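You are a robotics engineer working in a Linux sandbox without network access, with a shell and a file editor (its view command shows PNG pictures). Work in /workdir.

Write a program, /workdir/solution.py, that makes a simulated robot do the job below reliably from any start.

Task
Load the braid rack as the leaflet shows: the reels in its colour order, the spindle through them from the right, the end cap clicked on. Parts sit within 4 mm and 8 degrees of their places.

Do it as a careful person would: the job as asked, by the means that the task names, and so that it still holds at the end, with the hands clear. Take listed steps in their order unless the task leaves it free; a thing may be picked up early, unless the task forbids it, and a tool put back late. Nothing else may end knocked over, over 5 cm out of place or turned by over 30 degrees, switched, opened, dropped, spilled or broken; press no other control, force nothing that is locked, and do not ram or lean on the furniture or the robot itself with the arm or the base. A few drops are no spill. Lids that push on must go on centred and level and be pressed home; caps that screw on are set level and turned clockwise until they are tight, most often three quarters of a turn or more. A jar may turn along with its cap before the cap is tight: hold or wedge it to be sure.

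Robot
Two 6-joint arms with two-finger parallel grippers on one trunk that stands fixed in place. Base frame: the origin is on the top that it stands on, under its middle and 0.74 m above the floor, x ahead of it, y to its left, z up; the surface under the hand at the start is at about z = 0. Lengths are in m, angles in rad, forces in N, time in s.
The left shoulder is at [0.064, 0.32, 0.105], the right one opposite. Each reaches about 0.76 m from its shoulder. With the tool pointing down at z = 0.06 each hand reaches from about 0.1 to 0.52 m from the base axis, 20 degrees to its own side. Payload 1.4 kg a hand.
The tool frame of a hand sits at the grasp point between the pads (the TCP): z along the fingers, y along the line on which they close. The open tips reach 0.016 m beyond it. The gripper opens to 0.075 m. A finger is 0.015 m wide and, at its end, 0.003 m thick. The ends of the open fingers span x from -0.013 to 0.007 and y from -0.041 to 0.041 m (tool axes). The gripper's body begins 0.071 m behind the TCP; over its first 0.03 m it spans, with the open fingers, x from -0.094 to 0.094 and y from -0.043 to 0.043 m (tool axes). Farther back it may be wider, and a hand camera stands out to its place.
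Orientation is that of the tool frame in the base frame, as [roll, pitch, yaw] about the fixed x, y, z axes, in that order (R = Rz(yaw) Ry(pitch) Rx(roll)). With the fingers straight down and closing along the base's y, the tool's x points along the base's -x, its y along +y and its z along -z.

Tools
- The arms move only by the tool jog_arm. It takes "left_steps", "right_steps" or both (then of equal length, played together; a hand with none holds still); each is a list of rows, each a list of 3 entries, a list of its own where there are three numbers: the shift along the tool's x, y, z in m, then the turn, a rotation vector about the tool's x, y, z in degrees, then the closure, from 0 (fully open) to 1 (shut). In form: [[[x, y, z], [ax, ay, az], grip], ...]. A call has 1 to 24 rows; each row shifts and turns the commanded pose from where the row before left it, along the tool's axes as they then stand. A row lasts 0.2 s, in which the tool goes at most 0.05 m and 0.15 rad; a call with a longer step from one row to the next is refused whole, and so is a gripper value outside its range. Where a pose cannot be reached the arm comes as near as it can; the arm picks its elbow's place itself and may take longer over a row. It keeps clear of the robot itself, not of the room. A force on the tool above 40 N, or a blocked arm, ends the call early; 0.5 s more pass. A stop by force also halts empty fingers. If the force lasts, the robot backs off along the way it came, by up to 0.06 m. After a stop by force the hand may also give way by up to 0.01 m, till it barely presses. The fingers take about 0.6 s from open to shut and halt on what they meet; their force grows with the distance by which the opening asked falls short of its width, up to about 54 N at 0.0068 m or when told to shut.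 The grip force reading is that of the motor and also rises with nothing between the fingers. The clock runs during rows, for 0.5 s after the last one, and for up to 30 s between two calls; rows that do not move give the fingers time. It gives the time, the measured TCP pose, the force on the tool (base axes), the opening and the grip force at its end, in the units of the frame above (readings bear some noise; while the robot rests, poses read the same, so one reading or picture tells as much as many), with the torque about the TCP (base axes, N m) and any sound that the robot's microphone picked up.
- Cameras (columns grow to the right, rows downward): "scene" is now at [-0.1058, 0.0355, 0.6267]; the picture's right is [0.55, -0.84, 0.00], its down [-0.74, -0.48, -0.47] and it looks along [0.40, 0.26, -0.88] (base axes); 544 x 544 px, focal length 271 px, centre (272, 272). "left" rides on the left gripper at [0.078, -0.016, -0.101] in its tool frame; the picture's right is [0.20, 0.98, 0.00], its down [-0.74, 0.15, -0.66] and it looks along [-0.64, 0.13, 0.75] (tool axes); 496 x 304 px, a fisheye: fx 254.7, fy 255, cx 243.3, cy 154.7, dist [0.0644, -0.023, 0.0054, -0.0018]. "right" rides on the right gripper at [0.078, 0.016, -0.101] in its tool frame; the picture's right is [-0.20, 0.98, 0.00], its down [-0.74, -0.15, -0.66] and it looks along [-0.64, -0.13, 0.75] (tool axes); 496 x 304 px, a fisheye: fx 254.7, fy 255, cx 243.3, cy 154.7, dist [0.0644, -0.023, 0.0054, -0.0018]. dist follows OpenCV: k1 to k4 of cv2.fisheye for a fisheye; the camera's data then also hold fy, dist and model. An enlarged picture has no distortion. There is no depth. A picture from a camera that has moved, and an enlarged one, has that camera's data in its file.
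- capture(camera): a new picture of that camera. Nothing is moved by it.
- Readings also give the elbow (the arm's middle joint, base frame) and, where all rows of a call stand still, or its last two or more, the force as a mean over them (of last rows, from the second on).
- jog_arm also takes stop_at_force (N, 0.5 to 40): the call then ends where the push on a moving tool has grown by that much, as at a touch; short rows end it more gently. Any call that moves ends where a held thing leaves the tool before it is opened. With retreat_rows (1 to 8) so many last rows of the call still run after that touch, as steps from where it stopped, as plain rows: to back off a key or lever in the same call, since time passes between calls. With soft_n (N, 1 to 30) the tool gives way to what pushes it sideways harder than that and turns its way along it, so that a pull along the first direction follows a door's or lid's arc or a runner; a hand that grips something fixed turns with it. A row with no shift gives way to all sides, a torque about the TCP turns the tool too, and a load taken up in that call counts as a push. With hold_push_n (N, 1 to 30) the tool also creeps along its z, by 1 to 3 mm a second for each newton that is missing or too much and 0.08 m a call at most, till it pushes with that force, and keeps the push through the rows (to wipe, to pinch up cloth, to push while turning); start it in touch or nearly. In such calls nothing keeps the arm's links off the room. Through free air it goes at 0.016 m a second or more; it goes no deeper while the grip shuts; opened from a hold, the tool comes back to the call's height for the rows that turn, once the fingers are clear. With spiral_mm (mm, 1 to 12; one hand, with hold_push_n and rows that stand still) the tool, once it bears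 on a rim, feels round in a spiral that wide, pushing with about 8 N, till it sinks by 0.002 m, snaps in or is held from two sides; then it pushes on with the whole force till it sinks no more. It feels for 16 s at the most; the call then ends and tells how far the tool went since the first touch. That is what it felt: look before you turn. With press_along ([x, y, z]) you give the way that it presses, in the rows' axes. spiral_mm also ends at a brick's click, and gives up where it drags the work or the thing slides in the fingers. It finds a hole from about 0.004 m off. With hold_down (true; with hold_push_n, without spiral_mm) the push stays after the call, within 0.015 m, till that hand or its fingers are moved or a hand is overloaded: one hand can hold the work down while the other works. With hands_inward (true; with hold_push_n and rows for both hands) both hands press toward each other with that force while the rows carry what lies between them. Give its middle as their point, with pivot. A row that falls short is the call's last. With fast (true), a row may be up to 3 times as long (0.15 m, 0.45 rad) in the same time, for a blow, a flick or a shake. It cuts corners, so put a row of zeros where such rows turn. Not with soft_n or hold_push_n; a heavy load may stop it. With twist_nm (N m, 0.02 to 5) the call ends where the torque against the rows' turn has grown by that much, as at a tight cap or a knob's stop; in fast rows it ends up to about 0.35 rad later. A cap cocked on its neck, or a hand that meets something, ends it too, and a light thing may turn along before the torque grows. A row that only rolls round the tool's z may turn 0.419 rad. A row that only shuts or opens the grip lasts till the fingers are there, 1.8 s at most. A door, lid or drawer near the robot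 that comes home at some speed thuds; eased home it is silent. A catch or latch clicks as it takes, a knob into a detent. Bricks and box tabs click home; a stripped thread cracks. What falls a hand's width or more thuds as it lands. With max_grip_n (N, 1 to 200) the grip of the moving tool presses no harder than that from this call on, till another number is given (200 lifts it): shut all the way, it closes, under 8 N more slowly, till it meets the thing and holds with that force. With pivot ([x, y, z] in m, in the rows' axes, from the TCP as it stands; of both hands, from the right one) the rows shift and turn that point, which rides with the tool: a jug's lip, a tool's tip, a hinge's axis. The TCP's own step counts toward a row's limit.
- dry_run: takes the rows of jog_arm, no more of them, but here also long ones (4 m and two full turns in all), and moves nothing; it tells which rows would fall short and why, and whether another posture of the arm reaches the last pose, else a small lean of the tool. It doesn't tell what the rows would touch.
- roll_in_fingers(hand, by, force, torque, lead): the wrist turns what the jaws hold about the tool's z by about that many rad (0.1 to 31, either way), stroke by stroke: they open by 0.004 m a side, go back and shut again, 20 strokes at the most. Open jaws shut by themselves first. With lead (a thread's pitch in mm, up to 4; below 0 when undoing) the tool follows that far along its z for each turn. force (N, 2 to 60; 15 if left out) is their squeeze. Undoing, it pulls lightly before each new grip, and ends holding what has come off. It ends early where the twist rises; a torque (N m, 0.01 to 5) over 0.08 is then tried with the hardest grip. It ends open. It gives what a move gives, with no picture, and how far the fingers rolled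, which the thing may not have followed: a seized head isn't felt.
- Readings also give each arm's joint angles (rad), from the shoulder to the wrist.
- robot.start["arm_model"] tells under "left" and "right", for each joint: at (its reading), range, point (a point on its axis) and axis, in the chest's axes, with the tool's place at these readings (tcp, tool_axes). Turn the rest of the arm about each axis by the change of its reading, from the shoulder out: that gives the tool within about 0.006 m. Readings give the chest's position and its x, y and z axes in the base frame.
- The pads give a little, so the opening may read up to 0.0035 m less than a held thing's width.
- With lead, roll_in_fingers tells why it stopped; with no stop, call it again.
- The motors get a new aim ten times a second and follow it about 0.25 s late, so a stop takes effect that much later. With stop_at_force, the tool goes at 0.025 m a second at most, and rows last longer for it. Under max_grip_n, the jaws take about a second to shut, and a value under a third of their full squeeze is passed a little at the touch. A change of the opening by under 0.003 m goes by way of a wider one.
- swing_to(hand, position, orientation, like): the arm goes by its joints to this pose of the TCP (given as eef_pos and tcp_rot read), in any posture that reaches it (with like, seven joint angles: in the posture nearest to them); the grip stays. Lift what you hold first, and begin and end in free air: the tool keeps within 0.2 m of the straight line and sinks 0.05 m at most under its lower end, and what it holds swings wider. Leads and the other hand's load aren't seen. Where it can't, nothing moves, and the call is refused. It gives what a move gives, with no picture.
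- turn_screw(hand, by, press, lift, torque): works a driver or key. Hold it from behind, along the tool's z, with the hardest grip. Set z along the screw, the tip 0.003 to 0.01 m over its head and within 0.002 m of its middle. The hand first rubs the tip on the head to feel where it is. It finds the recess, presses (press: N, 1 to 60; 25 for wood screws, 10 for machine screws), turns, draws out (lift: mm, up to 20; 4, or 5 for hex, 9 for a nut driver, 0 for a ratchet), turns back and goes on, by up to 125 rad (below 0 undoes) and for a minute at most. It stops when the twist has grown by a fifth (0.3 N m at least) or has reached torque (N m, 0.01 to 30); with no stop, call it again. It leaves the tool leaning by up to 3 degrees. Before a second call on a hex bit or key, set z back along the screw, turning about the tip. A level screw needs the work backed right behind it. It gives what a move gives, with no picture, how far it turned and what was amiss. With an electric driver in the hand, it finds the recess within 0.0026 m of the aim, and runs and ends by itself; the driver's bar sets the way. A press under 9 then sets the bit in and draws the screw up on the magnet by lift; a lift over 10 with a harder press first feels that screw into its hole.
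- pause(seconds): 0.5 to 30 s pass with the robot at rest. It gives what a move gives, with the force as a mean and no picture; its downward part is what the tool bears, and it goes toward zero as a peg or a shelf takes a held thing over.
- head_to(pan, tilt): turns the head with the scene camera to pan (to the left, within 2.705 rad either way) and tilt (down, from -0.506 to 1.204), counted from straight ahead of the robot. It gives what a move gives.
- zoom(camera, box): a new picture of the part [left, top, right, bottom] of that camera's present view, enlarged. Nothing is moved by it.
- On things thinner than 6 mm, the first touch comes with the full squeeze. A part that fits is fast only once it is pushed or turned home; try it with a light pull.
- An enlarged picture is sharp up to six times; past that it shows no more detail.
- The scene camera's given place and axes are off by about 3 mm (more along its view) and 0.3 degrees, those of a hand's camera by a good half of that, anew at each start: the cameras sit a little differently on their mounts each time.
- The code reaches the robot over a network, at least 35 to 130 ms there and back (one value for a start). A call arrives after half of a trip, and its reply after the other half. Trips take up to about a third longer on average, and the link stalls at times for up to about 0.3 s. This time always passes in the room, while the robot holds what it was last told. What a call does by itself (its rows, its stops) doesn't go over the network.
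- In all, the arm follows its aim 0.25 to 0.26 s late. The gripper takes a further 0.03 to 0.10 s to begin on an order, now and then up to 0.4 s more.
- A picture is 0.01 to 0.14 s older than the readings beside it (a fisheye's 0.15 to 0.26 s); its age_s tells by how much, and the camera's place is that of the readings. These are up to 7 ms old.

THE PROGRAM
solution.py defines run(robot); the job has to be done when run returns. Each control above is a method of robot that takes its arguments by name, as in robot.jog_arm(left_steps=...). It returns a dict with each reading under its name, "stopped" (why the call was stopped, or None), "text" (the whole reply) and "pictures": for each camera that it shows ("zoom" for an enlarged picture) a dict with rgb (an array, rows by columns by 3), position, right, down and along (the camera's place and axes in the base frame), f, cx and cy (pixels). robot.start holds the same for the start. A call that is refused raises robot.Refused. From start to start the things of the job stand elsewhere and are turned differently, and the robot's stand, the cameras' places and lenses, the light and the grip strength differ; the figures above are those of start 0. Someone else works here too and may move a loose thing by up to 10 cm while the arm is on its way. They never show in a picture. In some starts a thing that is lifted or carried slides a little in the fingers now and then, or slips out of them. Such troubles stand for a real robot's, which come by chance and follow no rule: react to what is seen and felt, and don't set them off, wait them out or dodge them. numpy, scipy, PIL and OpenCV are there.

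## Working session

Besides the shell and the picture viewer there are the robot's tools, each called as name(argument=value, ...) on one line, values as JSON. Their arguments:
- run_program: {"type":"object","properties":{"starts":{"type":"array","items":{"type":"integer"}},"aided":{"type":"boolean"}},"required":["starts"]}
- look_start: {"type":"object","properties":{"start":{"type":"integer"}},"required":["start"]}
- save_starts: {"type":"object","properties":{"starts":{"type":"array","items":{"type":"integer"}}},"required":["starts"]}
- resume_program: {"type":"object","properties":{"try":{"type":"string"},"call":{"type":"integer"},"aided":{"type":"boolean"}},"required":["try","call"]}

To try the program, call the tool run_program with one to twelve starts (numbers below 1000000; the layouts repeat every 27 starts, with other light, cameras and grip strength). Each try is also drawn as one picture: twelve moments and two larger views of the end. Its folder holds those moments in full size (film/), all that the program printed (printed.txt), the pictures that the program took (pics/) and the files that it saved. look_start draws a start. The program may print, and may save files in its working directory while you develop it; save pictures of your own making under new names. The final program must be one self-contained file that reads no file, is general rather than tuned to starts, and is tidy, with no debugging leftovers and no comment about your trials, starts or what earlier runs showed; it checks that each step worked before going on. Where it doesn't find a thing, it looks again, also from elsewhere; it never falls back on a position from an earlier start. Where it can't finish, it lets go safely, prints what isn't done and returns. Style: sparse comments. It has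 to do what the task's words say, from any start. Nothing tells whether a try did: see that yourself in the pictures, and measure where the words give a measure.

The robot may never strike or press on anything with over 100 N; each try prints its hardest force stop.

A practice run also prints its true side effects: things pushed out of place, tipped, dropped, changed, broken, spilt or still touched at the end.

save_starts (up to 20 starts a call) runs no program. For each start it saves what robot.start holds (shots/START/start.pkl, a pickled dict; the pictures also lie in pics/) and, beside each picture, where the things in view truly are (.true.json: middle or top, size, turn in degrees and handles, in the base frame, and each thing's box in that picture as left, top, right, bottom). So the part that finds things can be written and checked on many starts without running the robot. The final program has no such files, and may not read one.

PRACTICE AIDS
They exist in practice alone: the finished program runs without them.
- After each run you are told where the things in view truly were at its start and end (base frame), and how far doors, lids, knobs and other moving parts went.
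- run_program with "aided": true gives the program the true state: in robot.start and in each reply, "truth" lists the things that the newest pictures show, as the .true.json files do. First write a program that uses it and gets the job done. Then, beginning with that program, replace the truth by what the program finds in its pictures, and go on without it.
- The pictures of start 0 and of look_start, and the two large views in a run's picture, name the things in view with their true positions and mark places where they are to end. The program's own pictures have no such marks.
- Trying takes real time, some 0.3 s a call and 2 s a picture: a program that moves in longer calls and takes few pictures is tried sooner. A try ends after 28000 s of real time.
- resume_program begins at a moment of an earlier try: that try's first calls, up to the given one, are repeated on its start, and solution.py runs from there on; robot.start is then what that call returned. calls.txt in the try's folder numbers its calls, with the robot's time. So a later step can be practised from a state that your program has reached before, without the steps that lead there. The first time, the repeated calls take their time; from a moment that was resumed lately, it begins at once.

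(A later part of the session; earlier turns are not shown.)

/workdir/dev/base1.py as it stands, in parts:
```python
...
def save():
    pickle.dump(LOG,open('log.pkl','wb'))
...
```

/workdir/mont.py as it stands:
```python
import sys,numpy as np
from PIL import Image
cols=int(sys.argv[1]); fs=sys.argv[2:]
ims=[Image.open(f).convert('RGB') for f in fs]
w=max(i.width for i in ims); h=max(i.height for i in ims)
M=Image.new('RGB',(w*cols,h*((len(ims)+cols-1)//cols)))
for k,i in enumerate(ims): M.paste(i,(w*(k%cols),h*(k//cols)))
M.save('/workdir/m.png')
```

```bash
cd /workdir && cat dev/p2_vision.py && cat dev/util.py && cat dev/base1.py
```

```text
# ---------------------------------------------------------------- fitting shapes to pictures

class View:
    """A picture without distortion, its camera's pose and the things that stand in the way."""

    def __init__(self, picture):
        self.f, self.centre = picture['f'], np.array([picture['cx'], picture['cy']]) - 0.5
        axes = np.c_[picture['right'], picture['down'], picture['along']]
        self.pose = frame(picture['position'], Rotation.from_matrix(axes).as_matrix())
        self.rgb = np.asarray(picture['rgb'])
        self.size = len(self.rgb)
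        self.smooth = cv2.GaussianBlur(self.rgb.astype(np.float32), (0, 0), 0.7)
        self.screens = []
        self._maps = None

    def pixel(self, X):
        C = apply(inv(self.pose), X)
        return self.centre + self.f * C[..., :2] / np.maximum(C[..., 2:], 1e-3)

    def ray(self, uv):
        d = (np.asarray(uv, float) - self.centre) / self.f
        return unit(np.concatenate([d, np.ones_like(d[..., :1])], -1) @ self.pose[:3, :3].T)

    def on_level(self, uv, z):
        d = self.ray(uv)
        return self.pose[:3, 3] + d * (z - self.pose[2, 3]) / d[..., 2:]

    def sample(self, uv, image=None):
        uv = uv.astype(np.float32)
        return cv2.remap(self.smooth if image is None else image, uv[..., 0], uv[..., 1], cv2.INTER_LINEAR,
                         borderMode=cv2.BORDER_REPLICATE)

    def outline(self, shape, T, border=4):
        """The shape's edge points that show: their places in its frame, pixels, normals and numbers."""
        eye = apply(inv(T), self.pose[:3, 3])
        P, tangent, seen = shape.edges(eye)
        X = apply(T, P)
        uv = self.pixel(X)
        along = self.pixel(apply(T, P + tangent * 1e-4)) - uv
        depth = (X - self.pose[:3, 3]) @ self.pose[:3, 2]
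        seen &= (uv.min(1) > border) & (uv.max(1) < self.size - 1 - border) & (depth > 0.02)
        seen &= np.linalg.norm(along, axis=1) * depth > 0.15e-4 * self.f
        k = np.flatnonzero(seen)
        k = k[~shape.hides(eye, P[k])]
        for other, pose, margin in self.screens:
            if other is not shape or np.abs(offset(pose, T)[:3]).max() > 12 * MM:
                back = inv(pose)
                k = k[~other.hides(apply(back, self.pose[:3, 3]), apply(back, X[k]), margin)]
        return P[k], uv[k], unit(along[k]) @ [[0, 1], [-1, 0]], k

    def nearest_edges(self, uv, normal, reach):
        """For each point, the distance along its normal to the likeliest edge, and that edge's strength."""
        steps = np.arange(-int(reach) - 3, int(reach) + 4)
        line = uv[:, None] + steps[:, None] * normal[:, None]
        side = (normal @ [[0, 1], [-1, 0]])[:, None]
        profile = sum(self.sample(line + s * side) for s in (-3, -1.5, 0, 1.5, 3)) / 5
        level = ndimage.uniform_filter1d(profile.mean(2), 7, axis=1)[:, 1:-1]
        g = contrast(profile[:, 2:] - profile[:, :-2], level)
        left, mid, right = g[:, :-2], g[:, 1:-1], g[:, 2:]
        at = steps[2:-2] + 0.5 * (right - left) / np.maximum(2 * mid - left - right, 1e-6)
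        strength = mid ** 2 / (mid ** 2 + 0.07 ** 2)
        merit = np.where((mid >= left) & (mid > right), strength * np.sqrt(mid) * np.exp(-(at / reach) ** 2), 0)
        best = (np.arange(len(uv)), merit.argmax(1))
        found = merit[best] > 0
        return np.where(found, at[best], 0), np.where(found, strength[best], 0)

    def edge_maps(self):
        """Blurred edge strength at half size, for eight directions."""
        if self._maps is None:
            half = cv2.resize(self.smooth, None, fx=0.5, fy=0.5, interpolation=cv2.INTER_AREA)
            gx, gy = (cv2.Sobel(half, cv2.CV_32F, *d) / 4 for d in ((1, 0), (0, 1)))
            level = cv2.blur(half.mean(2), (5, 5))
            g = np.array([contrast(gx * np.cos(a) + gy * np.sin(a), level) for a in np.arange(8) * np.pi / 8])
            top = g.max(0)
            g = top ** 2 / (top ** 2 + 0.15 ** 2) * (g / (top + 1e-6)) ** 6
            self._maps = [cv2.GaussianBlur(m, (0, 0), 1.2) - 0.7 * cv2.GaussianBlur(m, (0, 0), 6) for m in g]
        return self._maps

    def best_shifts(self, uv, normal, reach, count):
        """The shifts in pixels that lay an outline best on the picture's edges, with their merit."""
        r = int(reach / 2) + 1
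        maps = [np.pad(m, r + 1) for m in self.edge_maps()]
        bins = np.round(np.arctan2(normal[:, 1], normal[:, 0]) * 8 / np.pi).astype(int) % 8
        total = np.zeros((2 * r + 1, 2 * r + 1))
        for (u, v), b in zip(np.round((uv - 0.5) / 2).astype(int) + 1, bins):
            total += maps[b][v:v + 2 * r + 1, u:u + 2 * r + 1]
        peaks = np.argwhere(total == ndimage.maximum_filter(total, 5))
        peaks = sorted(peaks, key=lambda p: -total[tuple(p)])[:count]
        return [(total[tuple(p)] / np.sqrt(len(uv) + 20), 2.0 * (p[::-1] - r)) for p in peaks]


def contrast(step, level):
    grey = step.mean(-1, keepdims=True)
    return np.sqrt(grey[..., 0] ** 2 + 2 * np.square(step - grey).sum(-1)) / (level + 40)


class Fit:
    def __init__(self, pose, info, support, points):
        self.pose, self.info, self.support, self.points = pose, info, support, points

    @property
    def share(self):
        return self.support / max(self.points, 1)


def edge_equations(view, shape, T, reach):
    P, uv, normal, _ = view.outline(shape, T)
    if len(P) == 0:
        return np.zeros((0, 6)), np.zeros(0), np.zeros(0)
    gap, strength = view.nearest_edges(uv, normal, reach)
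    M = inv(view.pose) @ T
    C = apply(M, P)
    g = np.c_[normal, -(normal * C[:, :2]).sum(1) / C[:, 2]] * view.f / C[:, 2:] @ M[:3, :3]
    return np.c_[g, np.cross(P, g)], gap, strength


def refine(shape, views, T, prior, prior_info, reaches=(8, 6, 4, 3, 2.5, 2.5)):
    """Moves a pose till the shape's edges lie on those of the pictures."""
    for reach in reaches:
        J, gap, strength = (np.concatenate(a) for a in zip(*(edge_equations(v, shape, T, reach) for v in views)))
        pull, x, spread = offset(T, prior), np.zeros(6), max(0.3 * reach, 0.7)
        for _ in range(4):
            w = strength / (1 + ((gap - J @ x) / spread) ** 2) ** 2 / (2 * spread) ** 2
            info = J.T @ (J * w[:, None])
            x = np.linalg.solve(info + prior_info, J.T @ (w * gap) + prior_info @ pull)
        T = nudged(T, x)
    support = (strength * np.exp(-0.5 * ((gap - J @ x) / 1.0) ** 2)).sum()
    return Fit(T, info, support, len(gap))


def search(shape, view, guesses, prior_info, reach, keep=4):
    """The best fit near any of the guessed poses, each tried at all shifts up to the reach in pixels."""
    trials = []
    for guess in guesses:
        _, uv, normal, _ = view.outline(shape, guess)
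        if len(uv) >= 12:
            middle = uv.mean(0)
            for merit, shift in view.best_shifts(uv, normal, reach, keep):
                far = np.linalg.norm(guess[:3, 3] - view.pose[:3, 3])
                trials.append((merit, shifted(guess, (view.ray(middle + shift) - view.ray(middle)) * far)))
    trials.sort(key=lambda t: -t[0])
    fits = [refine(shape, [view], T, T, prior_info) for _, T in trials[:keep]]
    return max(fits, key=lambda f: f.support * f.share, default=Fit(guesses[0], np.zeros((6, 6)), 0, 0))
import json,pickle,glob,sys,os
from PIL import Image
for _f in ('p1_geom','p2_vision'): exec(open(f'/workdir/dev/{_f}.py').read())
np.set_printoptions(precision=2,suppress=True,linewidth=180)
def loadpic(f):
    f=f.replace('.png','');c=json.load(open(f+'.json'));c={k:np.array(v) if isinstance(v,list) else v for k,v in c.items()}
    c['rgb']=np.array(Image.open(f+'.png').convert('RGB'));return c
def draw(view,items,scale=2,gamma=0.8):
    im=cv2.resize((255*(view.rgb/255.)**gamma).astype(np.uint8),None,fx=scale,fy=scale,interpolation=cv2.INTER_CUBIC)
    for shape,T in items:
        P,uv,n,_=view.outline(shape,T)
        if not len(P): continue
        gap,st=view.nearest_edges(uv,n,2.5)
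        for u,m,g,s in zip(uv,n,gap,st):
            t=np.array([-m[1],m[0]])*1.5;a=((u-t+.5)*scale-.5)*16;b=((u+t+.5)*scale-.5)*16
            cv2.line(im,tuple(a.astype(int).tolist()),tuple(b.astype(int).tolist()),(0,255,255) if abs(g)<1 and s>.3 else (255,0,255),1,cv2.LINE_AA,4)
    return im
def mont(ims,cols,f='/workdir/m.png'):
    h=max(i.shape[0] for i in ims);w=max(i.shape[1] for i in ims);M=np.zeros((h*((len(ims)+cols-1)//cols),w*cols,3),np.uint8)
    for k,i in enumerate(ims): M[h*(k//cols):h*(k//cols)+i.shape[0],w*(k%cols):w*(k%cols)+i.shape[1]]=i
    Image.fromarray(M).save(f)
def sx(x): return np.r_[x[:3]/MM,x[3:]/DEG]
def bundle(build,D,free,views,Ts,reaches,prior=None,sig=3.0,pose_info=None):
    D=dict(D);D0=dict(D);Ts=list(Ts);n=len(free);m=len(views)
    for reach in reaches:
        S=build(D);Sd=[build({**D,k:D[k]+0.01}) for k in free]
        rows=[];gaps=[];sts=[]
        for j,(v,T) in enumerate(zip(views,Ts)):
            J,gap,st=edge_equations(v,S,T,reach);P,uv,nm,k=v.outline(S,T);eye=apply(inv(T),v.pose[:3,3])
            A=np.zeros((len(P),n+6*m));A[:,n+6*j:n+6*j+6]=J
            for a,s in enumerate(Sd):
                Q=s.edges(eye)[0]
                if len(Q)==len(S.edges(eye)[0]): A[:,a]=((Q[k]-P)*J[:,:3]).sum(1)/0.01
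            rows.append(A);gaps.append(gap);sts.append(st)
        A=np.vstack(rows);gap=np.hstack(gaps);st=np.hstack(sts);x=np.zeros(n+6*m);sp=max(.3*reach,.7)
        H0=np.diag(np.r_[[1/sig**2]*n,np.tile([1e4]*3+[200]*3 if pose_info is None else pose_info,m)])
        for _ in range(5):
            w=st/(1+((gap-A@x)/sp)**2)**2/sp**2;H=A.T@(A*w[:,None])+H0;x=np.linalg.solve(H,A.T@(w*gap))
        for a,k in enumerate(free):D[k]+=x[a]
        Ts=[nudged(T,x[n+6*j:n+6*j+6]) for j,T in enumerate(Ts)]
    sd=np.sqrt(np.diag(np.linalg.inv(H)))
    print(' '.join(f'{k}={D[k]:.2f}({sd[a]:.2f})' for a,k in enumerate(free)))
    return D,Ts
import numpy as np, pickle, time
from scipy.spatial.transform import Rotation as Rot
np.set_printoptions(precision=4, suppress=True, linewidth=160)
LOG=[]
def rot(v): return Rot.from_rotvec(v).as_matrix()
def rvec(R): return Rot.from_matrix(R).as_rotvec()
def pose(r, h):
    return np.array(r[h+'_eef_pos']), Rot.from_euler('xyz', r[h+'_tcp_rot']).as_matrix()
def down(az, tilt=0, lean=0):
    a=np.radians(az); x=np.array([np.cos(a),np.sin(a),0]); z=np.array([0,0,-1.]); y=np.cross(z,x)
    return np.c_[x,y,z]@rot([0,-np.radians(tilt),0])@rot([np.radians(lean),0,0])
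J=[0,1,3,4,5,6]
class Kin:
    def __init__(s,start,h):
        m=start['arm_model'][h]; c=np.array(start['chest position'])
        s.at=np.array(m['at'])[J]; s.rng=np.array(m['range'])[J]; s.pt=np.array(m['point'])[J]+c
        s.ax=np.array(m['axis'])[J]; s.ax/=np.linalg.norm(s.ax,axis=1)[:,None]
        s.p0=np.array(m['tcp'])+c; s.R0=Rot.from_matrix(np.array(m['tool_axes']).T).as_matrix()
    def fk(s,q):
        R=np.eye(3); t=np.zeros(3); A=[];P=[]
        for i in range(6):
            A.append(R@s.ax[i]);P.append(R@s.pt[i]+t)
            Ri=rot(s.ax[i]*(q[i]-s.at[i])); t=t+R@(s.pt[i]-Ri@s.pt[i]); R=R@Ri
        p=R@s.p0+t; A=np.array(A)
        return p,R@s.R0,np.r_[np.cross(A,p-np.array(P)).T,A.T]
    def ik(s,p,R,q=None):
        q=(s.at if q is None else q).copy()
        for _ in range(60):
            a,B,Jm=s.fk(q); e=np.r_[p-a,rvec(R@B.T)]
            if np.abs(e).max()<1e-5: break
            d=np.linalg.solve(Jm.T@Jm+1e-5*np.eye(6),Jm.T@e); q+=d*min(1,0.4/np.abs(d).max())
        return q,min((q-s.rng[:,0]).min(),(s.rng[:,1]-q).min())-10*np.abs(e).max()
class Arm:
    def __init__(s, robot, h):
        s.robot=robot; s.h=h; s.g=0; s.kin=Kin(robot.start,h); s.take(robot.start)
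    def take(s,r):
        s.r=r; s.p,s.R=pose(r,s.h); s.q=np.array(r[s.h+'_joint angles'])[J]
    def rows(s,p,R,step=0.04):
        rv=rvec(s.R.T@R); n=max(1,int(np.ceil(max(np.linalg.norm(p-s.p)/step,np.linalg.norm(rv)/0.14))))
        d=(p-s.p)/n
        return [[((s.R@rot(rv*i/n)).T@d).tolist(),np.degrees(rv/n).tolist(),s.g] for i in range(n)]
    def send(s,rows,tag='',**k):
        for i in range(0,len(rows),24):
            s.take(s.robot.jog_arm(**{s.h+'_steps':rows[i:i+24]},**k))
            ex=[x for x in s.r['text'].split('\n') if not x.startswith(('left_','right_','chest','head','time_s',s.h+' joints allow'))]
            if ex: print('  !!',ex)
        LOG.append(dict(h=s.h,tag=tag,rows=rows,r={a:b for a,b in s.r.items() if a!='pictures'}))
        return s.r
    def still(s,n=1): return [[[0,0,0],[0,0,0],s.g]]*n
    def go(s,p=None,R=None,g=None,step=0.04,tag='',n=1,tol=0.001,**k):
        p=s.p if p is None else np.array(p,float); R=s.R if R is None else R
        if g is not None: s.g=g
        for i in range(n):
            s.send(s.rows(p,R,step)+s.still(1),tag,**k)
            if np.linalg.norm(s.p-p)<tol or s.r['stopped']: break
        print(tag,s.h,'t',s.r['time_s'],'aim',p,'err',np.round((s.p-p)*1000,1),np.round(np.degrees(rvec(s.R@R.T)),1),'F',s.r[s.h+'_wrist_force'],'gap',s.r[s.h+'_finger_gap'],i+1)
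def proj(p, X):
    d = np.array(X) - p['position']
    return np.array([p['cx'] + p['f']*d@p['right']/(d@p['along']), p['cy'] + p['f']*d@p['down']/(d@p['along'])])
def zoom(robot,p,X,r,cam='scene'):
    u = proj(p, X)
    return robot.zoom(camera=cam, box=[int(u[0]-r), int(u[1]-r), int(u[0]+r), int(u[1]+r)])['pictures']['zoom']
def save():
    pickle.dump(LOG,open('log.pkl','wb'))
def cam_in_tool(start,h):
    p,R=pose(start,h); c=start['pictures'][h]
    return R.T@(c['position']-p), R.T@np.c_[c['right'],c['down'],c['along']]
def fish(c,d):
    th=np.arctan2(np.hypot(d[0],d[1]),d[2]); k=c['dist']
    td=th*(1+k[0]*th**2+k[1]*th**4+k[2]*th**6+k[3]*th**8); r=np.hypot(d[0],d[1])+1e-12
    return np.array([c['cx']+c['f']*td*d[0]/r,c['cy']+c['fy']*td*d[1]/r])
def vpose(start,h,X,az,tilt,dist,up=0.2):
    ct,Rt=cam_in_tool(start,h); R=down(az,tilt)
    d=np.array([0,-np.sin(up),np.cos(up)])
    return np.array(X)-R@(Rt@d)*dist-R@ct,R,d
def view(robot,A,X,az,tilt,dist,half,up=0.2):
    p,R,d=vpose(robot.start,A.h,X,az,tilt,dist,up)
    if A.p[2]<0.125: A.go(np.r_[A.p[:2],0.125])
    A.go(np.r_[p[:2],max(0.125,p[2])],R)
    A.go(p,R,n=2)
    u=fish(robot.start['pictures'][A.h],d)
    for h in np.atleast_1d(half):
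        robot.zoom(camera=A.h,box=[int(u[0]-h),max(0,int(u[1]-h)),int(u[0]+h),int(u[1]+h)])
        LOG.append(dict(h=A.h,tag='pic',q=A.q.copy(),p=A.p.copy(),R=A.R.copy()))
rack=[0.259,0.25,0.04]
```

View /workdir/start0/pics/000_scene.png

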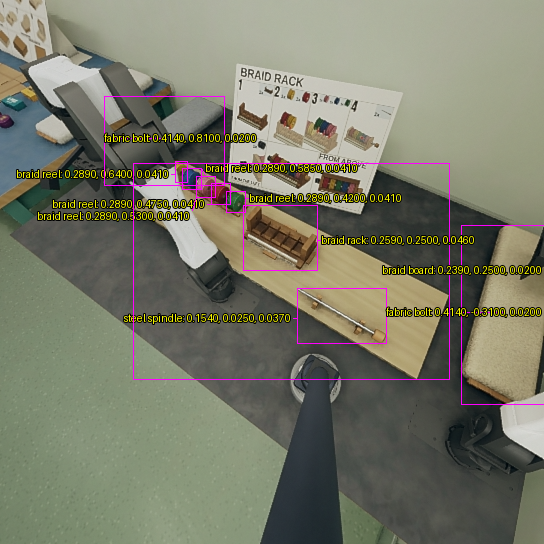

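```bash
cd /workdir && cat dev/geo_f2.py dev/cal1.py dev/cal2.py dev/e4.py dev/e1.py; ls shots/1 shots/1/pics runs/003_start0/pics; cat shots/1/pics/*scene*.true.json | head -c 3000
```

```text
exec(open('/workdir/dev/util.py').read())
from scipy.optimize import least_squares
d='runs/008_start2';fs=sorted(glob.glob(d+'/pics/*zoom.png'));V=[View(loadpic(f)) for f in fs]
st=pickle.load(open('shots/2/start.pkl','rb'))
def tool(r,h): return frame(r[h+'_eef_pos'],Rotation.from_euler('xyz',r[h+'_tcp_rot']).as_matrix())
M={h:inv(tool(st,h))@View(st['pictures'][h]).pose for h in('left','right')}
D=dict(tz=16,t0=-6,t1=5,a=-50,c=5,o0=3,o1=7,zk=-12,o2=22,i1=0,i0=0)
def fingers(d,gap):
    s=Shape()
    for k in(-1,1):
        g=gap/2;Y=lambda o:k*(g+o);tz=d['tz']
        cx=lambda z:d['t1']+(d['c']-d['t1'])*(tz-z)/66
        N=k*EY
        s.line((d['t0']-2*1.05,Y(d['i0']),tz-2),(d['a'],Y(d['i1']),-28),-N,(-1,0,1),count=14)
        s.line((d['t0']+1.5,Y(d['i0']),tz),(d['t1']-1.5,Y(d['i0']),tz),-N,EZ,count=3)
        s.line((cx(tz-2),Y(d['o0']),tz-2),(cx(d['zk']),Y(d['o1']),d['zk']),N,EX,count=10)
        s.line((cx(d['zk']),Y(d['o1']),d['zk']),(cx(-50),Y(d['o2']),-50),N,EX,count=12)
        s.line((cx(tz-2),Y(d['i0']),tz-2),(cx(-40),Y(d['i0']),-40),-N,EX,count=12)
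        s.line((d['t1'],Y(d['i0']+.5),tz),(d['t1'],Y(2.5),tz),EZ,EX,count=2)
        s.solid([(d['t0'],Y(0.3),tz-.3),(d['t1']-.3,Y(0.3),tz-.3),(d['a']+1,Y(d['i1']+.3),-28),(cx(-60)-.3,Y(0.3),-60),(-60,Y(0.3),-60),(cx(d['zk'])-1,Y(d['o1']-1),d['zk']),(cx(-50)-1,Y(d['o1']),-50)])
    return s
gaps=[75.2]*3+[75.2,53,24,0,75.1,52.9,24.3,.2]
Ts=[frame((.26,.25,.125),np.c_[[np.cos(a),np.sin(a),0],[np.sin(a),-np.cos(a),0],-EZ]) for a in np.radians([267,177,222])]+[V[i].pose@inv(M['left' if i<7 else 'right']) for i in range(3,11)]
for i in range(3):
    S=fingers(D,gaps[i]);gs=[shifted(nudged(Ts[i],np.r_[0,0,0,a,b,0]*DEG),[0,c,0]) for a in(-4,0,4) for b in(-4,0,4) for c in(-.01,0,.01)]
    Ts[i]=search(S,V[i],gs,weights([.01]*3,[3*DEG]*3),90).pose
free=[k for k in D if k not in('tz','i0')];n=len(free);grp=[0,1,2,3,3,3,3,4,4,4,4];T0=list(Ts)
for reach in (14,14,12,10,8,8,6,6,4,4,3,3,3):
    rows=[];gp=[];sts=[]
    for j,(v,T) in enumerate(zip(V,Ts)):
        S=fingers(D,gaps[j]);J,gap,s_=edge_equations(v,S,T,reach);P,uv,nm,k=v.outline(S,T);eye=apply(inv(T),v.pose[:3,3])
        A=np.zeros((len(P),n+30));A[:,n+6*grp[j]:][:,:6]=J
        for a,key in enumerate(free):A[:,a]=((fingers({**D,key:D[key]+.01},gaps[j]).edges(eye)[0][k]-P)*J[:,:3]).sum(1)/.01
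        rows.append(A);gp.append(gap);sts.append(s_)
    A=np.vstack(rows);gap=np.hstack(gp);s_=np.hstack(sts);x=np.zeros(n+30);sp=max(.3*reach,.7)
    W=np.r_[[.1]*n,np.tile([1e4]*3+[200]*3,3),np.tile([1e6]*3+[1e6]*3,2)];pull=np.r_[np.zeros(n+18),offset(Ts[3],T0[3]),offset(Ts[7],T0[7])]
    for _ in range(5):
        w=s_/(1+((gap-A@x)/sp)**2)**2/sp**2;x=np.linalg.solve(A.T@(A*w[:,None])+np.diag(W),A.T@(w*gap)+W*pull)
    for a,k in enumerate(free):D[k]+=x[a]
    Ts=[nudged(T,x[n+6*grp[j]:][:6]) for j,T in enumerate(Ts)]
print({k:round(float(v),1) for k,v in D.items()},sx(offset(T0[3],Ts[3])),sx(offset(T0[7],Ts[7])))
mont([draw(V[i],[(fingers(D,gaps[i]),Ts[i])],1.25,.5) for i in(0,1,2,3,5,8)],3)
exec(open('/workdir/dev/util.py').read())
import time
T0=frame((.259,.25,.012));out={}
for s in (1,2,3):
    d=f'runs/007_start{s}';L=[l for l in pickle.load(open(d+'/log.pkl','rb')) if l['tag']=='pic'];fs=sorted(glob.glob(d+'/pics/*zoom.png'))
    out[s]=[];t=time.time()
    for l,fn in zip(L,fs):
        v=View(loadpic(fn));W=weights([.01]*3,[4*DEG]*3)
        Rc=v.pose[:3,:3];mid=T0[:3,3]+[0,0,.03]
        gs=[frame(mid,rot(Rc@np.array([a,b,c])*DEG))@frame((0,0,-.03)) for a in(-3,3) for b in(-3,3) for c in(-4,-2,0,2,4)]
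        f=search(RACK,v,gs,W,0.12*v.f,6);f=refine(RACK,[v],f.pose,f.pose,W)
        cam=T0@inv(f.pose)@v.pose
        out[s].append(dict(l,cam=cam,read=v.pose,share=f.share,info=f.info,fit=f.pose))
    print(s,time.time()-t,np.array([o['share'] for o in out[s]]))
pickle.dump(out,open('dev/cal1.pkl','wb'))
exec(open('/workdir/dev/util.py').read())
from scipy.optimize import least_squares
import importlib.util
sp=importlib.util.spec_from_file_location('b','/workdir/dev/base1.py');b=importlib.util.module_from_spec(sp);sp.loader.exec_module(b)
np.set_printoptions(precision=2,suppress=True,linewidth=180)
out=pickle.load(open('dev/cal1.pkl','rb'))
for s in out:
    st=pickle.load(open(f'shots/{s}/start.pkl','rb'))
    for h in('left','right'):
        k=b.Kin(st,h);O=[o for o in out[s] if o['h']==h and o['share']>.55]
        F=lambda q:frame(*k.fk(q)[:2])
        def res(x,full=False):
            r=[]
            for o in O:
                tool=frame(o['p'],o['R']);M=inv(tool)@o['read']
                T=F(o['q']+x[:6]*DEG)@inv(F(o['q']))@tool
                Tm=o['cam']@inv(nudged(M,x[6:]*[MM,MM,MM,DEG,DEG,DEG]))
                e=np.r_[(Tm[:3,3]-T[:3,3])/MM,rotvec(Tm[:3,:3]@T[:3,:3].T)/DEG]
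                r.append(np.r_[e,np.linalg.solve(k.fk(o['q'])[2],e*[MM,MM,MM,DEG,DEG,DEG])/DEG] if full else e/[1,1,1,.3,.3,.3])
            return np.array(r) if full else np.r_[np.hstack(r),x[:6]/3,x[6:9]/1.5,x[9:]/.2]
        r=least_squares(res,np.zeros(12));E=res(r.x,True)
        print(s,h,len(O),'dq',r.x[:6],'mount',r.x[6:],'\n   rms',E.std(0))
        if s==1: print(E)
def run(robot):
    L=Arm(robot,'left'); R=Arm(robot,'right')
    rng=np.random.default_rng(1)
    for A in (L,R):
        n=0
        if A is R: L.go([0.25,0.45,0.13],down(240))
        while n<14:
            X=np.array(rack)+[0,rng.uniform(-.03,.03)-0.04*(A is R),0]
            az=rng.uniform(200,275) if A is L else rng.uniform(235,300); tilt=rng.uniform(-10,30); dist=rng.uniform(0.2,0.32)
            p,Q,d=vpose(robot.start,A.h,X,az,tilt,dist)
            if A.kin.ik(p+[0,0,0.015],Q,A.q)[1]<0.1 or p[2]<0.115: continue
            n+=1
            A.go(p,Q)
            u=fish(robot.start['pictures'][A.h],d); h=100
            for k in range(3 if n%4==0 else 1):
                if k: A.go(A.p+rng.normal(size=3)*0.004,A.R@rot(rng.normal(size=3)*0.02))
                robot.zoom(camera=A.h,box=[int(u[0]-h),max(0,int(u[1]-h)),int(u[0]+h),int(u[1]+h)])
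                LOG.append(dict(h=A.h,tag='pic',q=A.q.copy(),p=A.p.copy(),R=A.R.copy()))
    save()
def run(robot):
    L=Arm(robot,'left'); R=Arm(robot,'right')
    p=robot.start['pictures']['scene']
    r=L.go(tag='zero'); print(r['text']); print(r['pictures'].keys())
    L.go(tag='zero'); L.go(tag='zero')
    L.go(L.p+[0,0,0.05])
    L.go([0.26,0.45,0.18],down(270))
    L.go([0.26,0.25,0.14])
    L.go(tag='zero')
    robot.capture(camera='left')
    o=robot.zoom(camera='left',box=[148,20,348,220]); print({k: (v if k != 'rgb' else v.shape) for k, v in o['pictures']['zoom'].items()})
    o=robot.zoom(camera='left',box=[0,0,496,304]); print({k: (v if k != 'rgb' else v.shape) for k, v in o['pictures']['zoom'].items()})
    robot.capture(camera='scene')
    zoom(robot,p,[0.26,0.25,0.14],60)
    for ax in range(3):
        for d in [2]*5+[-2]*8+[2]*3:
            v=np.zeros(3); v[ax]=d/1000
            L.go(L.p+v,tag=f'ax{ax} {d}')
    save()
runs/003_start0/pics:
000_left.json
000_left.png
000_right.json
000_right.png
000_scene.json
000_scene.png
002_scene.json
002_scene.png
003_zoom.json
003_zoom.png
004_zoom.json
004_zoom.png
005_zoom.json
005_zoom.png
006_zoom.json
006_zoom.png
007_zoom.json
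007_zoom.png
008_zoom.json
008_zoom.png
009_zoom.json
009_zoom.png
010_zoom.json
010_zoom.png

shots/1:
pics
start.pkl

shots/1/pics:
000_left.json
000_left.png
000_left.true.json
000_right.json
000_right.png
000_right.true.json
000_scene.json
000_scene.png
000_scene.true.json
{"time_s": 0.0, "things": [{"name": "braid reel", "centre": [0.289, 0.475, 0.041], "size": [0.053, 0.053, 0.026], "yaw": 145.0, "tilt": 90, "foot_top_z": [0.015, 0.068], "box": [214, 180, 231, 199]}, {"name": "braid reel", "centre": [0.289, 0.64, 0.041], "size": [0.053, 0.053, 0.026], "yaw": 145.0, "tilt": 90, "foot_top_z": [0.015, 0.068], "box": [180, 161, 193, 179]}, {"name": "braid reel", "centre": [0.289, 0.42, 0.041], "size": [0.053, 0.053, 0.026], "yaw": 145.0, "tilt": 90, "foot_top_z": [0.015, 0.068], "box": [228, 187, 245, 206]}, {"name": "braid reel", "centre": [0.289, 0.585, 0.041], "size": [0.053, 0.053, 0.026], "yaw": 145.0, "tilt": 90, "foot_top_z": [0.015, 0.068], "box": [188, 167, 205, 186]}, {"name": "braid reel", "centre": [0.289, 0.53, 0.041], "size": [0.053, 0.053, 0.026], "yaw": 145.0, "tilt": 90, "foot_top_z": [0.015, 0.068], "box": [201, 173, 218, 193]}, {"name": "steel spindle", "centre": [0.154, 0.025, 0.037], "size": [0.024, 0.024, 0.218], "yaw": -83.0, "tilt": 90, "foot_top_z": [0.025, 0.049], "box": [291, 272, 367, 319]}, {"name": "end cap", "centre": [0.154, 0.45, 0.033], "size": [0.024, 0.024, 0.024], "yaw": 90.0, "tilt": 90, "foot_top_z": [0.021, 0.045]}, {"name": "fabric bolt", "centre": [0.414, -0.31, 0.02], "size": [0.13, 0.48, 0.04], "yaw": -89.0, "tilt": 0, "foot_top_z": [0.0, 0.04], "box": [430, 216, 516, 368]}, {"name": "fabric bolt", "centre": [0.414, 0.81, 0.02], "size": [0.13, 0.48, 0.04], "yaw": -91.0, "tilt": 0, "foot_top_z": [0.0, 0.04], "box": [129, 101,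 225, 178]}, {"name": "braid board", "centre": [0.239, 0.25, 0.02], "size": [0.86, 0.23, 0.04], "yaw": -90.0, "tilt": 0, "foot_top_z": [0.0, 0.04], "box": [145, 162, 421, 349]}, {"name": "braid rack", "centre": [0.259, 0.25, 0.046], "size": [0.18, 0.09, 0.068], "yaw": -90.0, "tilt": 0, "foot_top_z": [0.012, 0.08], "box": [244, 200, 309, 257]}]}
```

```bash
cd /workdir && python3 mont.py 3 runs/003_start0/pics/00{2_scene,3_zoom,4_zoom,5_zoom,6_zoom,7_zoom,8_zoom,9_zoom}.png runs/003_start0/pics/010_zoom.png
```

```text
(no output)
```

View /workdir/m.png

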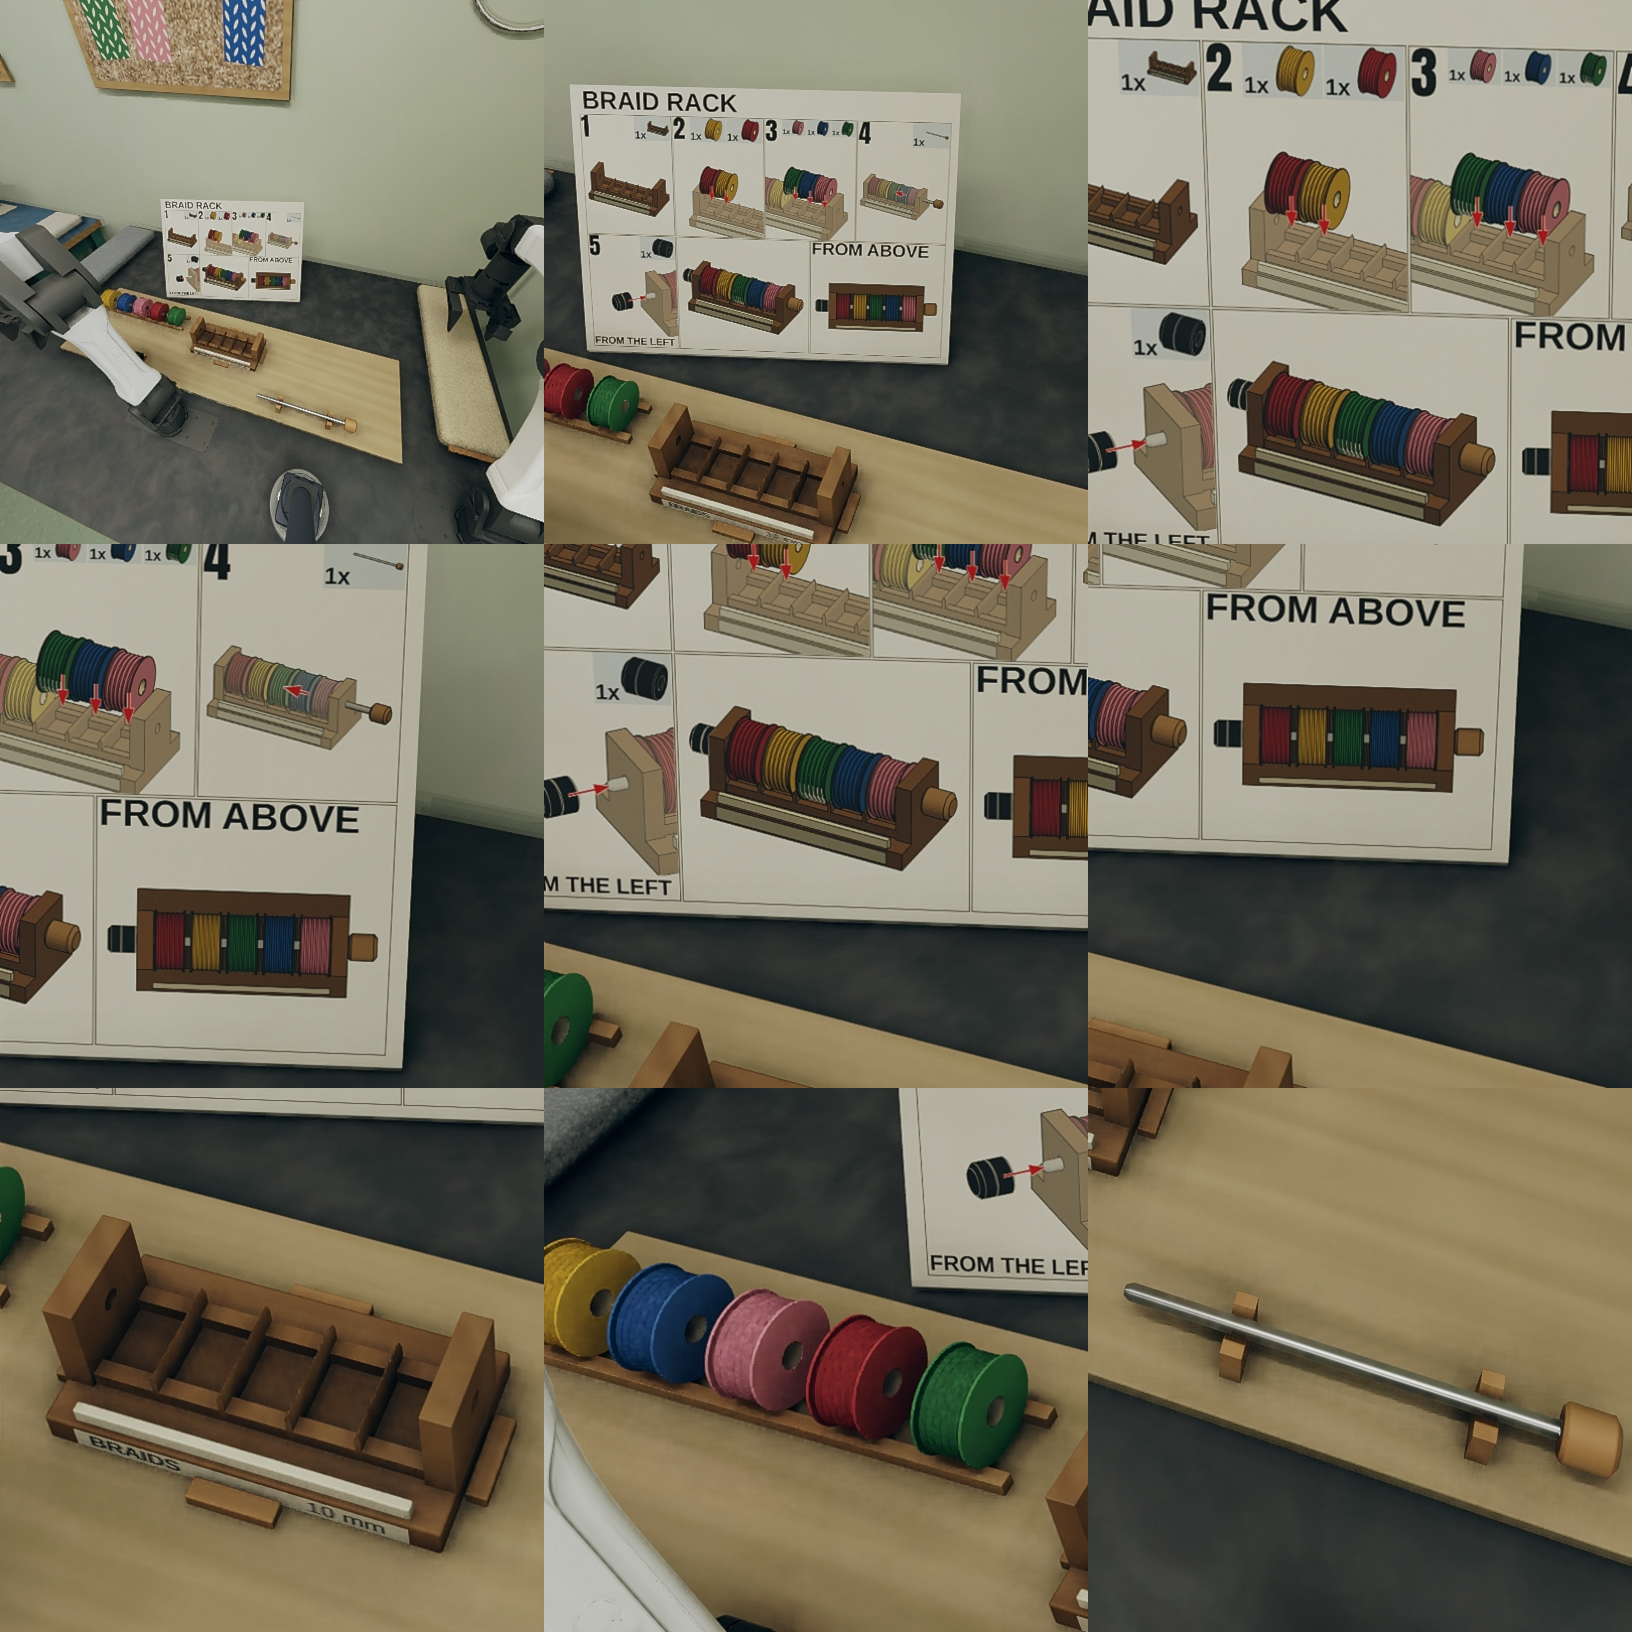

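```bash
cd /workdir && cat dev/e5.py; cat runs/008_start2/printed.txt | cut -c1-200 | tail -50; python3 - <<'E'
import pickle
L=pickle.load(open('runs/008_start2/log.pkl','rb'))
print(L[3]['r']['text']); print(L[3]['r'].keys())
st=pickle.load(open('shots/2/start.pkl','rb'))
print(st['arm_model']['left']); print(st.keys()); print({k:v for k,v in st['pictures']['left'].items() if k!='rgb'})
E
```

```text
H=np.radians([0.08,0.25,0.3,0.65,0.6,0.7])
class A2(Arm):
    def __init__(s,robot,h):
        super().__init__(robot,h); s.cp,s.cR=s.p.copy(),s.R.copy()
    def play(s,poses,still=1):
        rows=[]
        for p,R in poses:
            rv=rvec(s.cR.T@R); n=max(1,int(np.ceil(max(np.linalg.norm(p-s.cp)/0.04,np.linalg.norm(rv)/0.14))))
            d=(p-s.cp)/n
            rows+=[[((s.cR@rot(rv*i/n)).T@d).tolist(),np.degrees(rv/n).tolist(),s.g] for i in range(n)]
            s.cp,s.cR=p,R
        s.send(rows+s.still(still))
def run(robot):
    L=A2(robot,'left'); R=A2(robot,'right'); res={}
    for A,c,az,tilt in ((L,[0.26,0.25,0.125],265,0),(R,[0.26,0.05,0.09],270,20)):
        if A is R: L.play([(np.array([0.25,0.45,0.13]),down(240))])
        A.play([(np.r_[c[:2],0.13],down(az,tilt))])
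        for method in ('plain','comp','dither','dither2'):
            rng=np.random.default_rng(1); E=[]
            for t in range(8):
                p=c+rng.uniform(-1,1,3)*[.01,.02,.01]; Q=down(az,tilt)@rot(rng.normal(size=3)*0.02)
                q=A.kin.ik(p,Q,A.q)[0]; Jm=A.kin.fk(q)[2]
                def at(dq):
                    x=Jm@dq; return p+x[:3],rot(x[3:])@Q
                err=lambda: np.linalg.solve(Jm,np.r_[p-A.p,rvec(Q@A.R.T)])
                u=np.zeros(6); row=[]; last=np.zeros(6)
                for it in range(4):
                    e=err()
                    if method=='plain':
                        if it: u+=e
                        A.play([at(u)])
                    elif method=='comp':
                        sg=np.sign(e)*(np.abs(e)>np.radians(0.06))
                        if it==0: u=H*sg
                        else: u=np.where(sg==0,u,np.where(sg==last,u+e,u+e+1.5*H*sg))
                        last=np.where(sg==0,last,sg)
                        A.play([at(u)])
                    else:
                        if it: u+=0.6*e
                        sg=np.array([1,1,-1,1,1,1])
                        amps=[1.5,-1.3,1.1,-.9,.7,-.5,0] if method=='dither' else [1.4,1.4,-1.1,-1.1,.8,.8,-.5,-.5,0]
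                        A.play([at(u)]*(it==0)+[at(u+a*H*sg) for a in amps])
                    d=A.p-p; w=rvec(A.R@Q.T)
                    row.append(np.r_[d*1000,(d+np.cross(w,[0,0.2,0]))[[0,2]]*1000,np.degrees(err())])
                E.append(row)
            res[A.h,method]=np.array(E)
    pickle.dump(res,open('res.pkl','wb'))
    R.play([(np.array([0.26,0.06,0.10]),down(270,45))])
    st=robot.start; ct,Rt=cam_in_tool(st,'right')
    for az in (270,180,225):
        L.play([(np.array([0.26,0.25,0.125]),down(az-3))],2)
        d=Rt.T@(R.R.T@(L.p+[0,0,0.02]-R.p)-ct); u=fish(st['pictures']['right'],d)
        robot.zoom(camera='right',box=[int(u[0]-70),int(u[1]-70),int(u[0]+70),int(u[1]+70)])
    R.play([(np.array([0.26,-0.06,0.12]),down(270,20))])
    for A in (L,R):
      for g in (0,0.3,0.68,1):
        A.g=g; A.send(A.still(4)); robot.zoom(camera=A.h,box=[100,20,384,304]); LOG.append(dict(h=A.h,tag='pic',gap=A.r[A.h+'_finger_gap'])); print(A.r[A.h+'_finger_gap'])
    save()
0.0752
0.053
0.024
0.0
0.0751
0.0529
0.0243
0.0002
time_s: 6.0
left_eef_pos: [0.2595, 0.2669, 0.1178]
left_tcp_rot: [3.114, -0.021, -1.676]
left_wrist_force: [1.3, -0.2, 0.7]
left_ft_torque: [0.0, 0.01, -0.01]
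left_finger_gap: 0.0752
left_gripper_force: 0.0
left_joint angles: [-0.066, -0.232, 0.0, 2.061, 1.342, 1.555, 1.4]
left_elbow: [0.02, 0.2964, 0.361]
right_eef_pos: [0.3987, -0.2968, 0.1307]
right_tcp_rot: [3.134, 0.007, 3.136]
right_wrist_force: [0.1, 0.5, 0.4]
right_ft_torque: [-0.02, -0.03, 0.02]
right_finger_gap: 0.0751
right_gripper_force: 0.0
right_joint angles: [0.005, 0.433, 0.0, 1.272, 1.429, 1.564, 0.01]
right_elbow: [0.1885, -0.2964, 0.3436]
left joints allow a turn about the tool's z of: [3.84, -0.524]
chest position: [-0.0002, -0.0, 0.1052]
chest axes: [[1.0, 0.0, 0.0], [0.0, 1.0, 0.0], [0.0, 0.0, 1.0]]
head pan, tilt: [0.602, 0.97]
dict_keys(['stopped', 'text', 'time_s', 'left_eef_pos', 'left_tcp_rot', 'left_wrist_force', 'left_ft_torque', 'left_finger_gap', 'left_gripper_force', 'left_joint angles', 'left_elbow', 'right_eef_pos', 'right_tcp_rot', 'right_wrist_force', 'right_ft_torque', 'right_finger_gap', 'right_gripper_force', 'right_joint angles', 'right_elbow', "left joints allow a turn about the tool's z of", 'chest position', 'chest axes', 'head pan, tilt'])
{'at': [-1.36607, 0.29828, 0.0, 1.51704, 1.33797, 1.57464, -1.3563], 'range': [[-2.58309, 3.01942], [-1.53589, 2.05949], [0.0, 0.0], [0.03491, 3.05433], [-1.53589, 1.53589], [0.03491, 3.10669], [-2.05949, 2.05949]], 'point': [[0.06, 0.3, -0.0409], [0.0641, 0.3196, 0.0], [0.0641, 0.3196, 0.0], [0.0799, 0.3955, 0.2524], [0.1312, 0.6425, 0.2513], [0.139, 0.6803, 0.1769], [0.1307, 0.6413, 0.142]], 'axis': [[0.0, 0.0, -1.0], [-0.9791, 0.2033, 0.0], [0.0, 0.0, 0.0], [-0.9791, 0.2033, 0.0], [-0.9791, 0.2033, 0.0], [0.2033, 0.979, -0.0116], [0.0061, 0.0105, 0.9999]], 'slides': [False, False, False, False, False, False, False], 'tcp': [0.0859, 0.6395, 0.0113], 'tool_axes': [[-0.9999, -0.0096, 0.0062], [-0.0097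, 0.9999, -0.0105], [-0.0061, -0.0105, -0.9999]]}
dict_keys(['stopped', 'text', 'time_s', 'left_eef_pos', 'left_tcp_rot', 'left_wrist_force', 'left_ft_torque', 'left_finger_gap', 'left_gripper_force', 'left_joint angles', 'left_elbow', 'right_eef_pos', 'right_tcp_rot', 'right_wrist_force', 'right_ft_torque', 'right_finger_gap', 'right_gripper_force', 'right_joint angles', 'right_elbow', 'chest position', 'chest axes', 'head pan, tilt', 'pictures', 'arm_model'])
{'position': array([0.0081, 0.6238, 0.2188]), 'right': array([-0.2122,  0.9771, -0.008 ]), 'down': array([0.7409, 0.1662, 0.6508]), 'along': array([ 0.6372,  0.1322, -0.7593]), 'f': 254.7, 'cx': 243.3, 'cy': 154.7, 'fy': 255.0, 'dist': array([ 0.0644, -0.023 ,  0.0054, -0.0018]), 'model': 'fisheye', 'age_s': 0.237}
```

```bash
cd /workdir && python3 - <<'E'
from PIL import Image
import numpy as np,pickle
ims=[Image.open(f'shots/{s}/pics/000_scene.png').convert('RGB').crop((72,30,472,400)) for s in range(1,21)]
M=Image.new('RGB',(400*5,370*4))
for k,i in enumerate(ims): M.paste(i,(400*(k%5),370*(k//5)))
M.save('m.png')
for s in range(0,29,2):
    st=pickle.load(open(f'shots/{s}/start.pkl','rb'));p=st['pictures']['scene']
    print(s,st['head pan, tilt'],np.round(p['position'],3),round(p['f']),st['left_eef_pos'],np.round(st['arm_model']['left']['point'][0],3),np.round(st['arm_model']['right']['point'][0],3),round(st['pictures']['left']['f']))
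E
```

```text
0 [0.579, 1.077] [-0.106  0.036  0.627] 271 [0.087, 0.6419, 0.1305] [ 0.06   0.3   -0.041] [ 0.06  -0.3   -0.041] 255
2 [0.602, 0.97] [-0.101  0.04   0.634] 254 [0.0858, 0.6395, 0.1163] [ 0.06   0.3   -0.041] [ 0.06  -0.3   -0.041] 255
4 [0.365, 0.874] [-0.088  0.027  0.641] 211 [0.0702, 0.5708, 0.1428] [ 0.06   0.3   -0.041] [ 0.06  -0.3   -0.041] 255
6 [0.525, 1.101] [-0.105  0.032  0.625] 234 [0.0867, 0.6419, 0.1303] [ 0.06   0.3   -0.041] [ 0.06  -0.3   -0.041] 255
8 [0.494, 1.115] [-0.106  0.029  0.624] 267 [0.0868, 0.6419, 0.1307] [ 0.06   0.3   -0.041] [ 0.06  -0.3   -0.041] 255
10 [0.599, 0.927] [-0.099  0.042  0.637] 258 [0.0866, 0.642, 0.131] [ 0.06   0.3   -0.041] [ 0.06  -0.3   -0.041] 255
12 [0.415, 0.944] [-0.093  0.03   0.636] 230 [0.0868, 0.6419, 0.1308] [ 0.06   0.3   -0.041] [ 0.06  -0.3   -0.041] 255
14 [0.496, 1.047] [-0.101  0.032  0.628] 279 [0.0871, 0.6416, 0.1303] [ 0.06   0.3   -0.041] [ 0.06  -0.3   -0.041] 255
16 [0.627, 1.117] [-0.11   0.036  0.624] 222 [0.0704, 0.5693, 0.1284] [ 0.06   0.3   -0.041] [ 0.06  -0.3   -0.041] 255
18 [0.579, 1.066] [-0.105  0.036  0.627] 276 [0.0864, 0.642, 0.1303] [ 0.06   0.3   -0.041] [ 0.06  -0.3   -0.041] 255
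20 [0.539, 1.115] [-0.106  0.032  0.624] 249 [0.0869, 0.6417, 0.1237] [ 0.06   0.3   -0.041] [ 0.06  -0.3   -0.041] 255
22 [0.593, 1.086] [-0.107  0.036  0.626] 276 [0.086, 0.6395, 0.1191] [ 0.06   0.3   -0.041] [ 0.06  -0.3   -0.041] 255
24 [0.593, 0.972] [-0.101  0.04   0.634] 256 [0.0868, 0.6423, 0.1303] [ 0.06   0.3   -0.041] [ 0.06  -0.3   -0.041] 255
26 [0.48, 0.942] [-0.095  0.034  0.636] 267 [0.0862, 0.6392, 0.1214] [ 0.06   0.3   -0.041] [ 0.06  -0.3   -0.041] 255
28 [0.466, 1.042] [-0.1    0.03   0.629] 226 [0.0857, 0.6399, 0.1187] [ 0.06   0.3   -0.041] [ 0.06  -0.3   -0.041] 255
```

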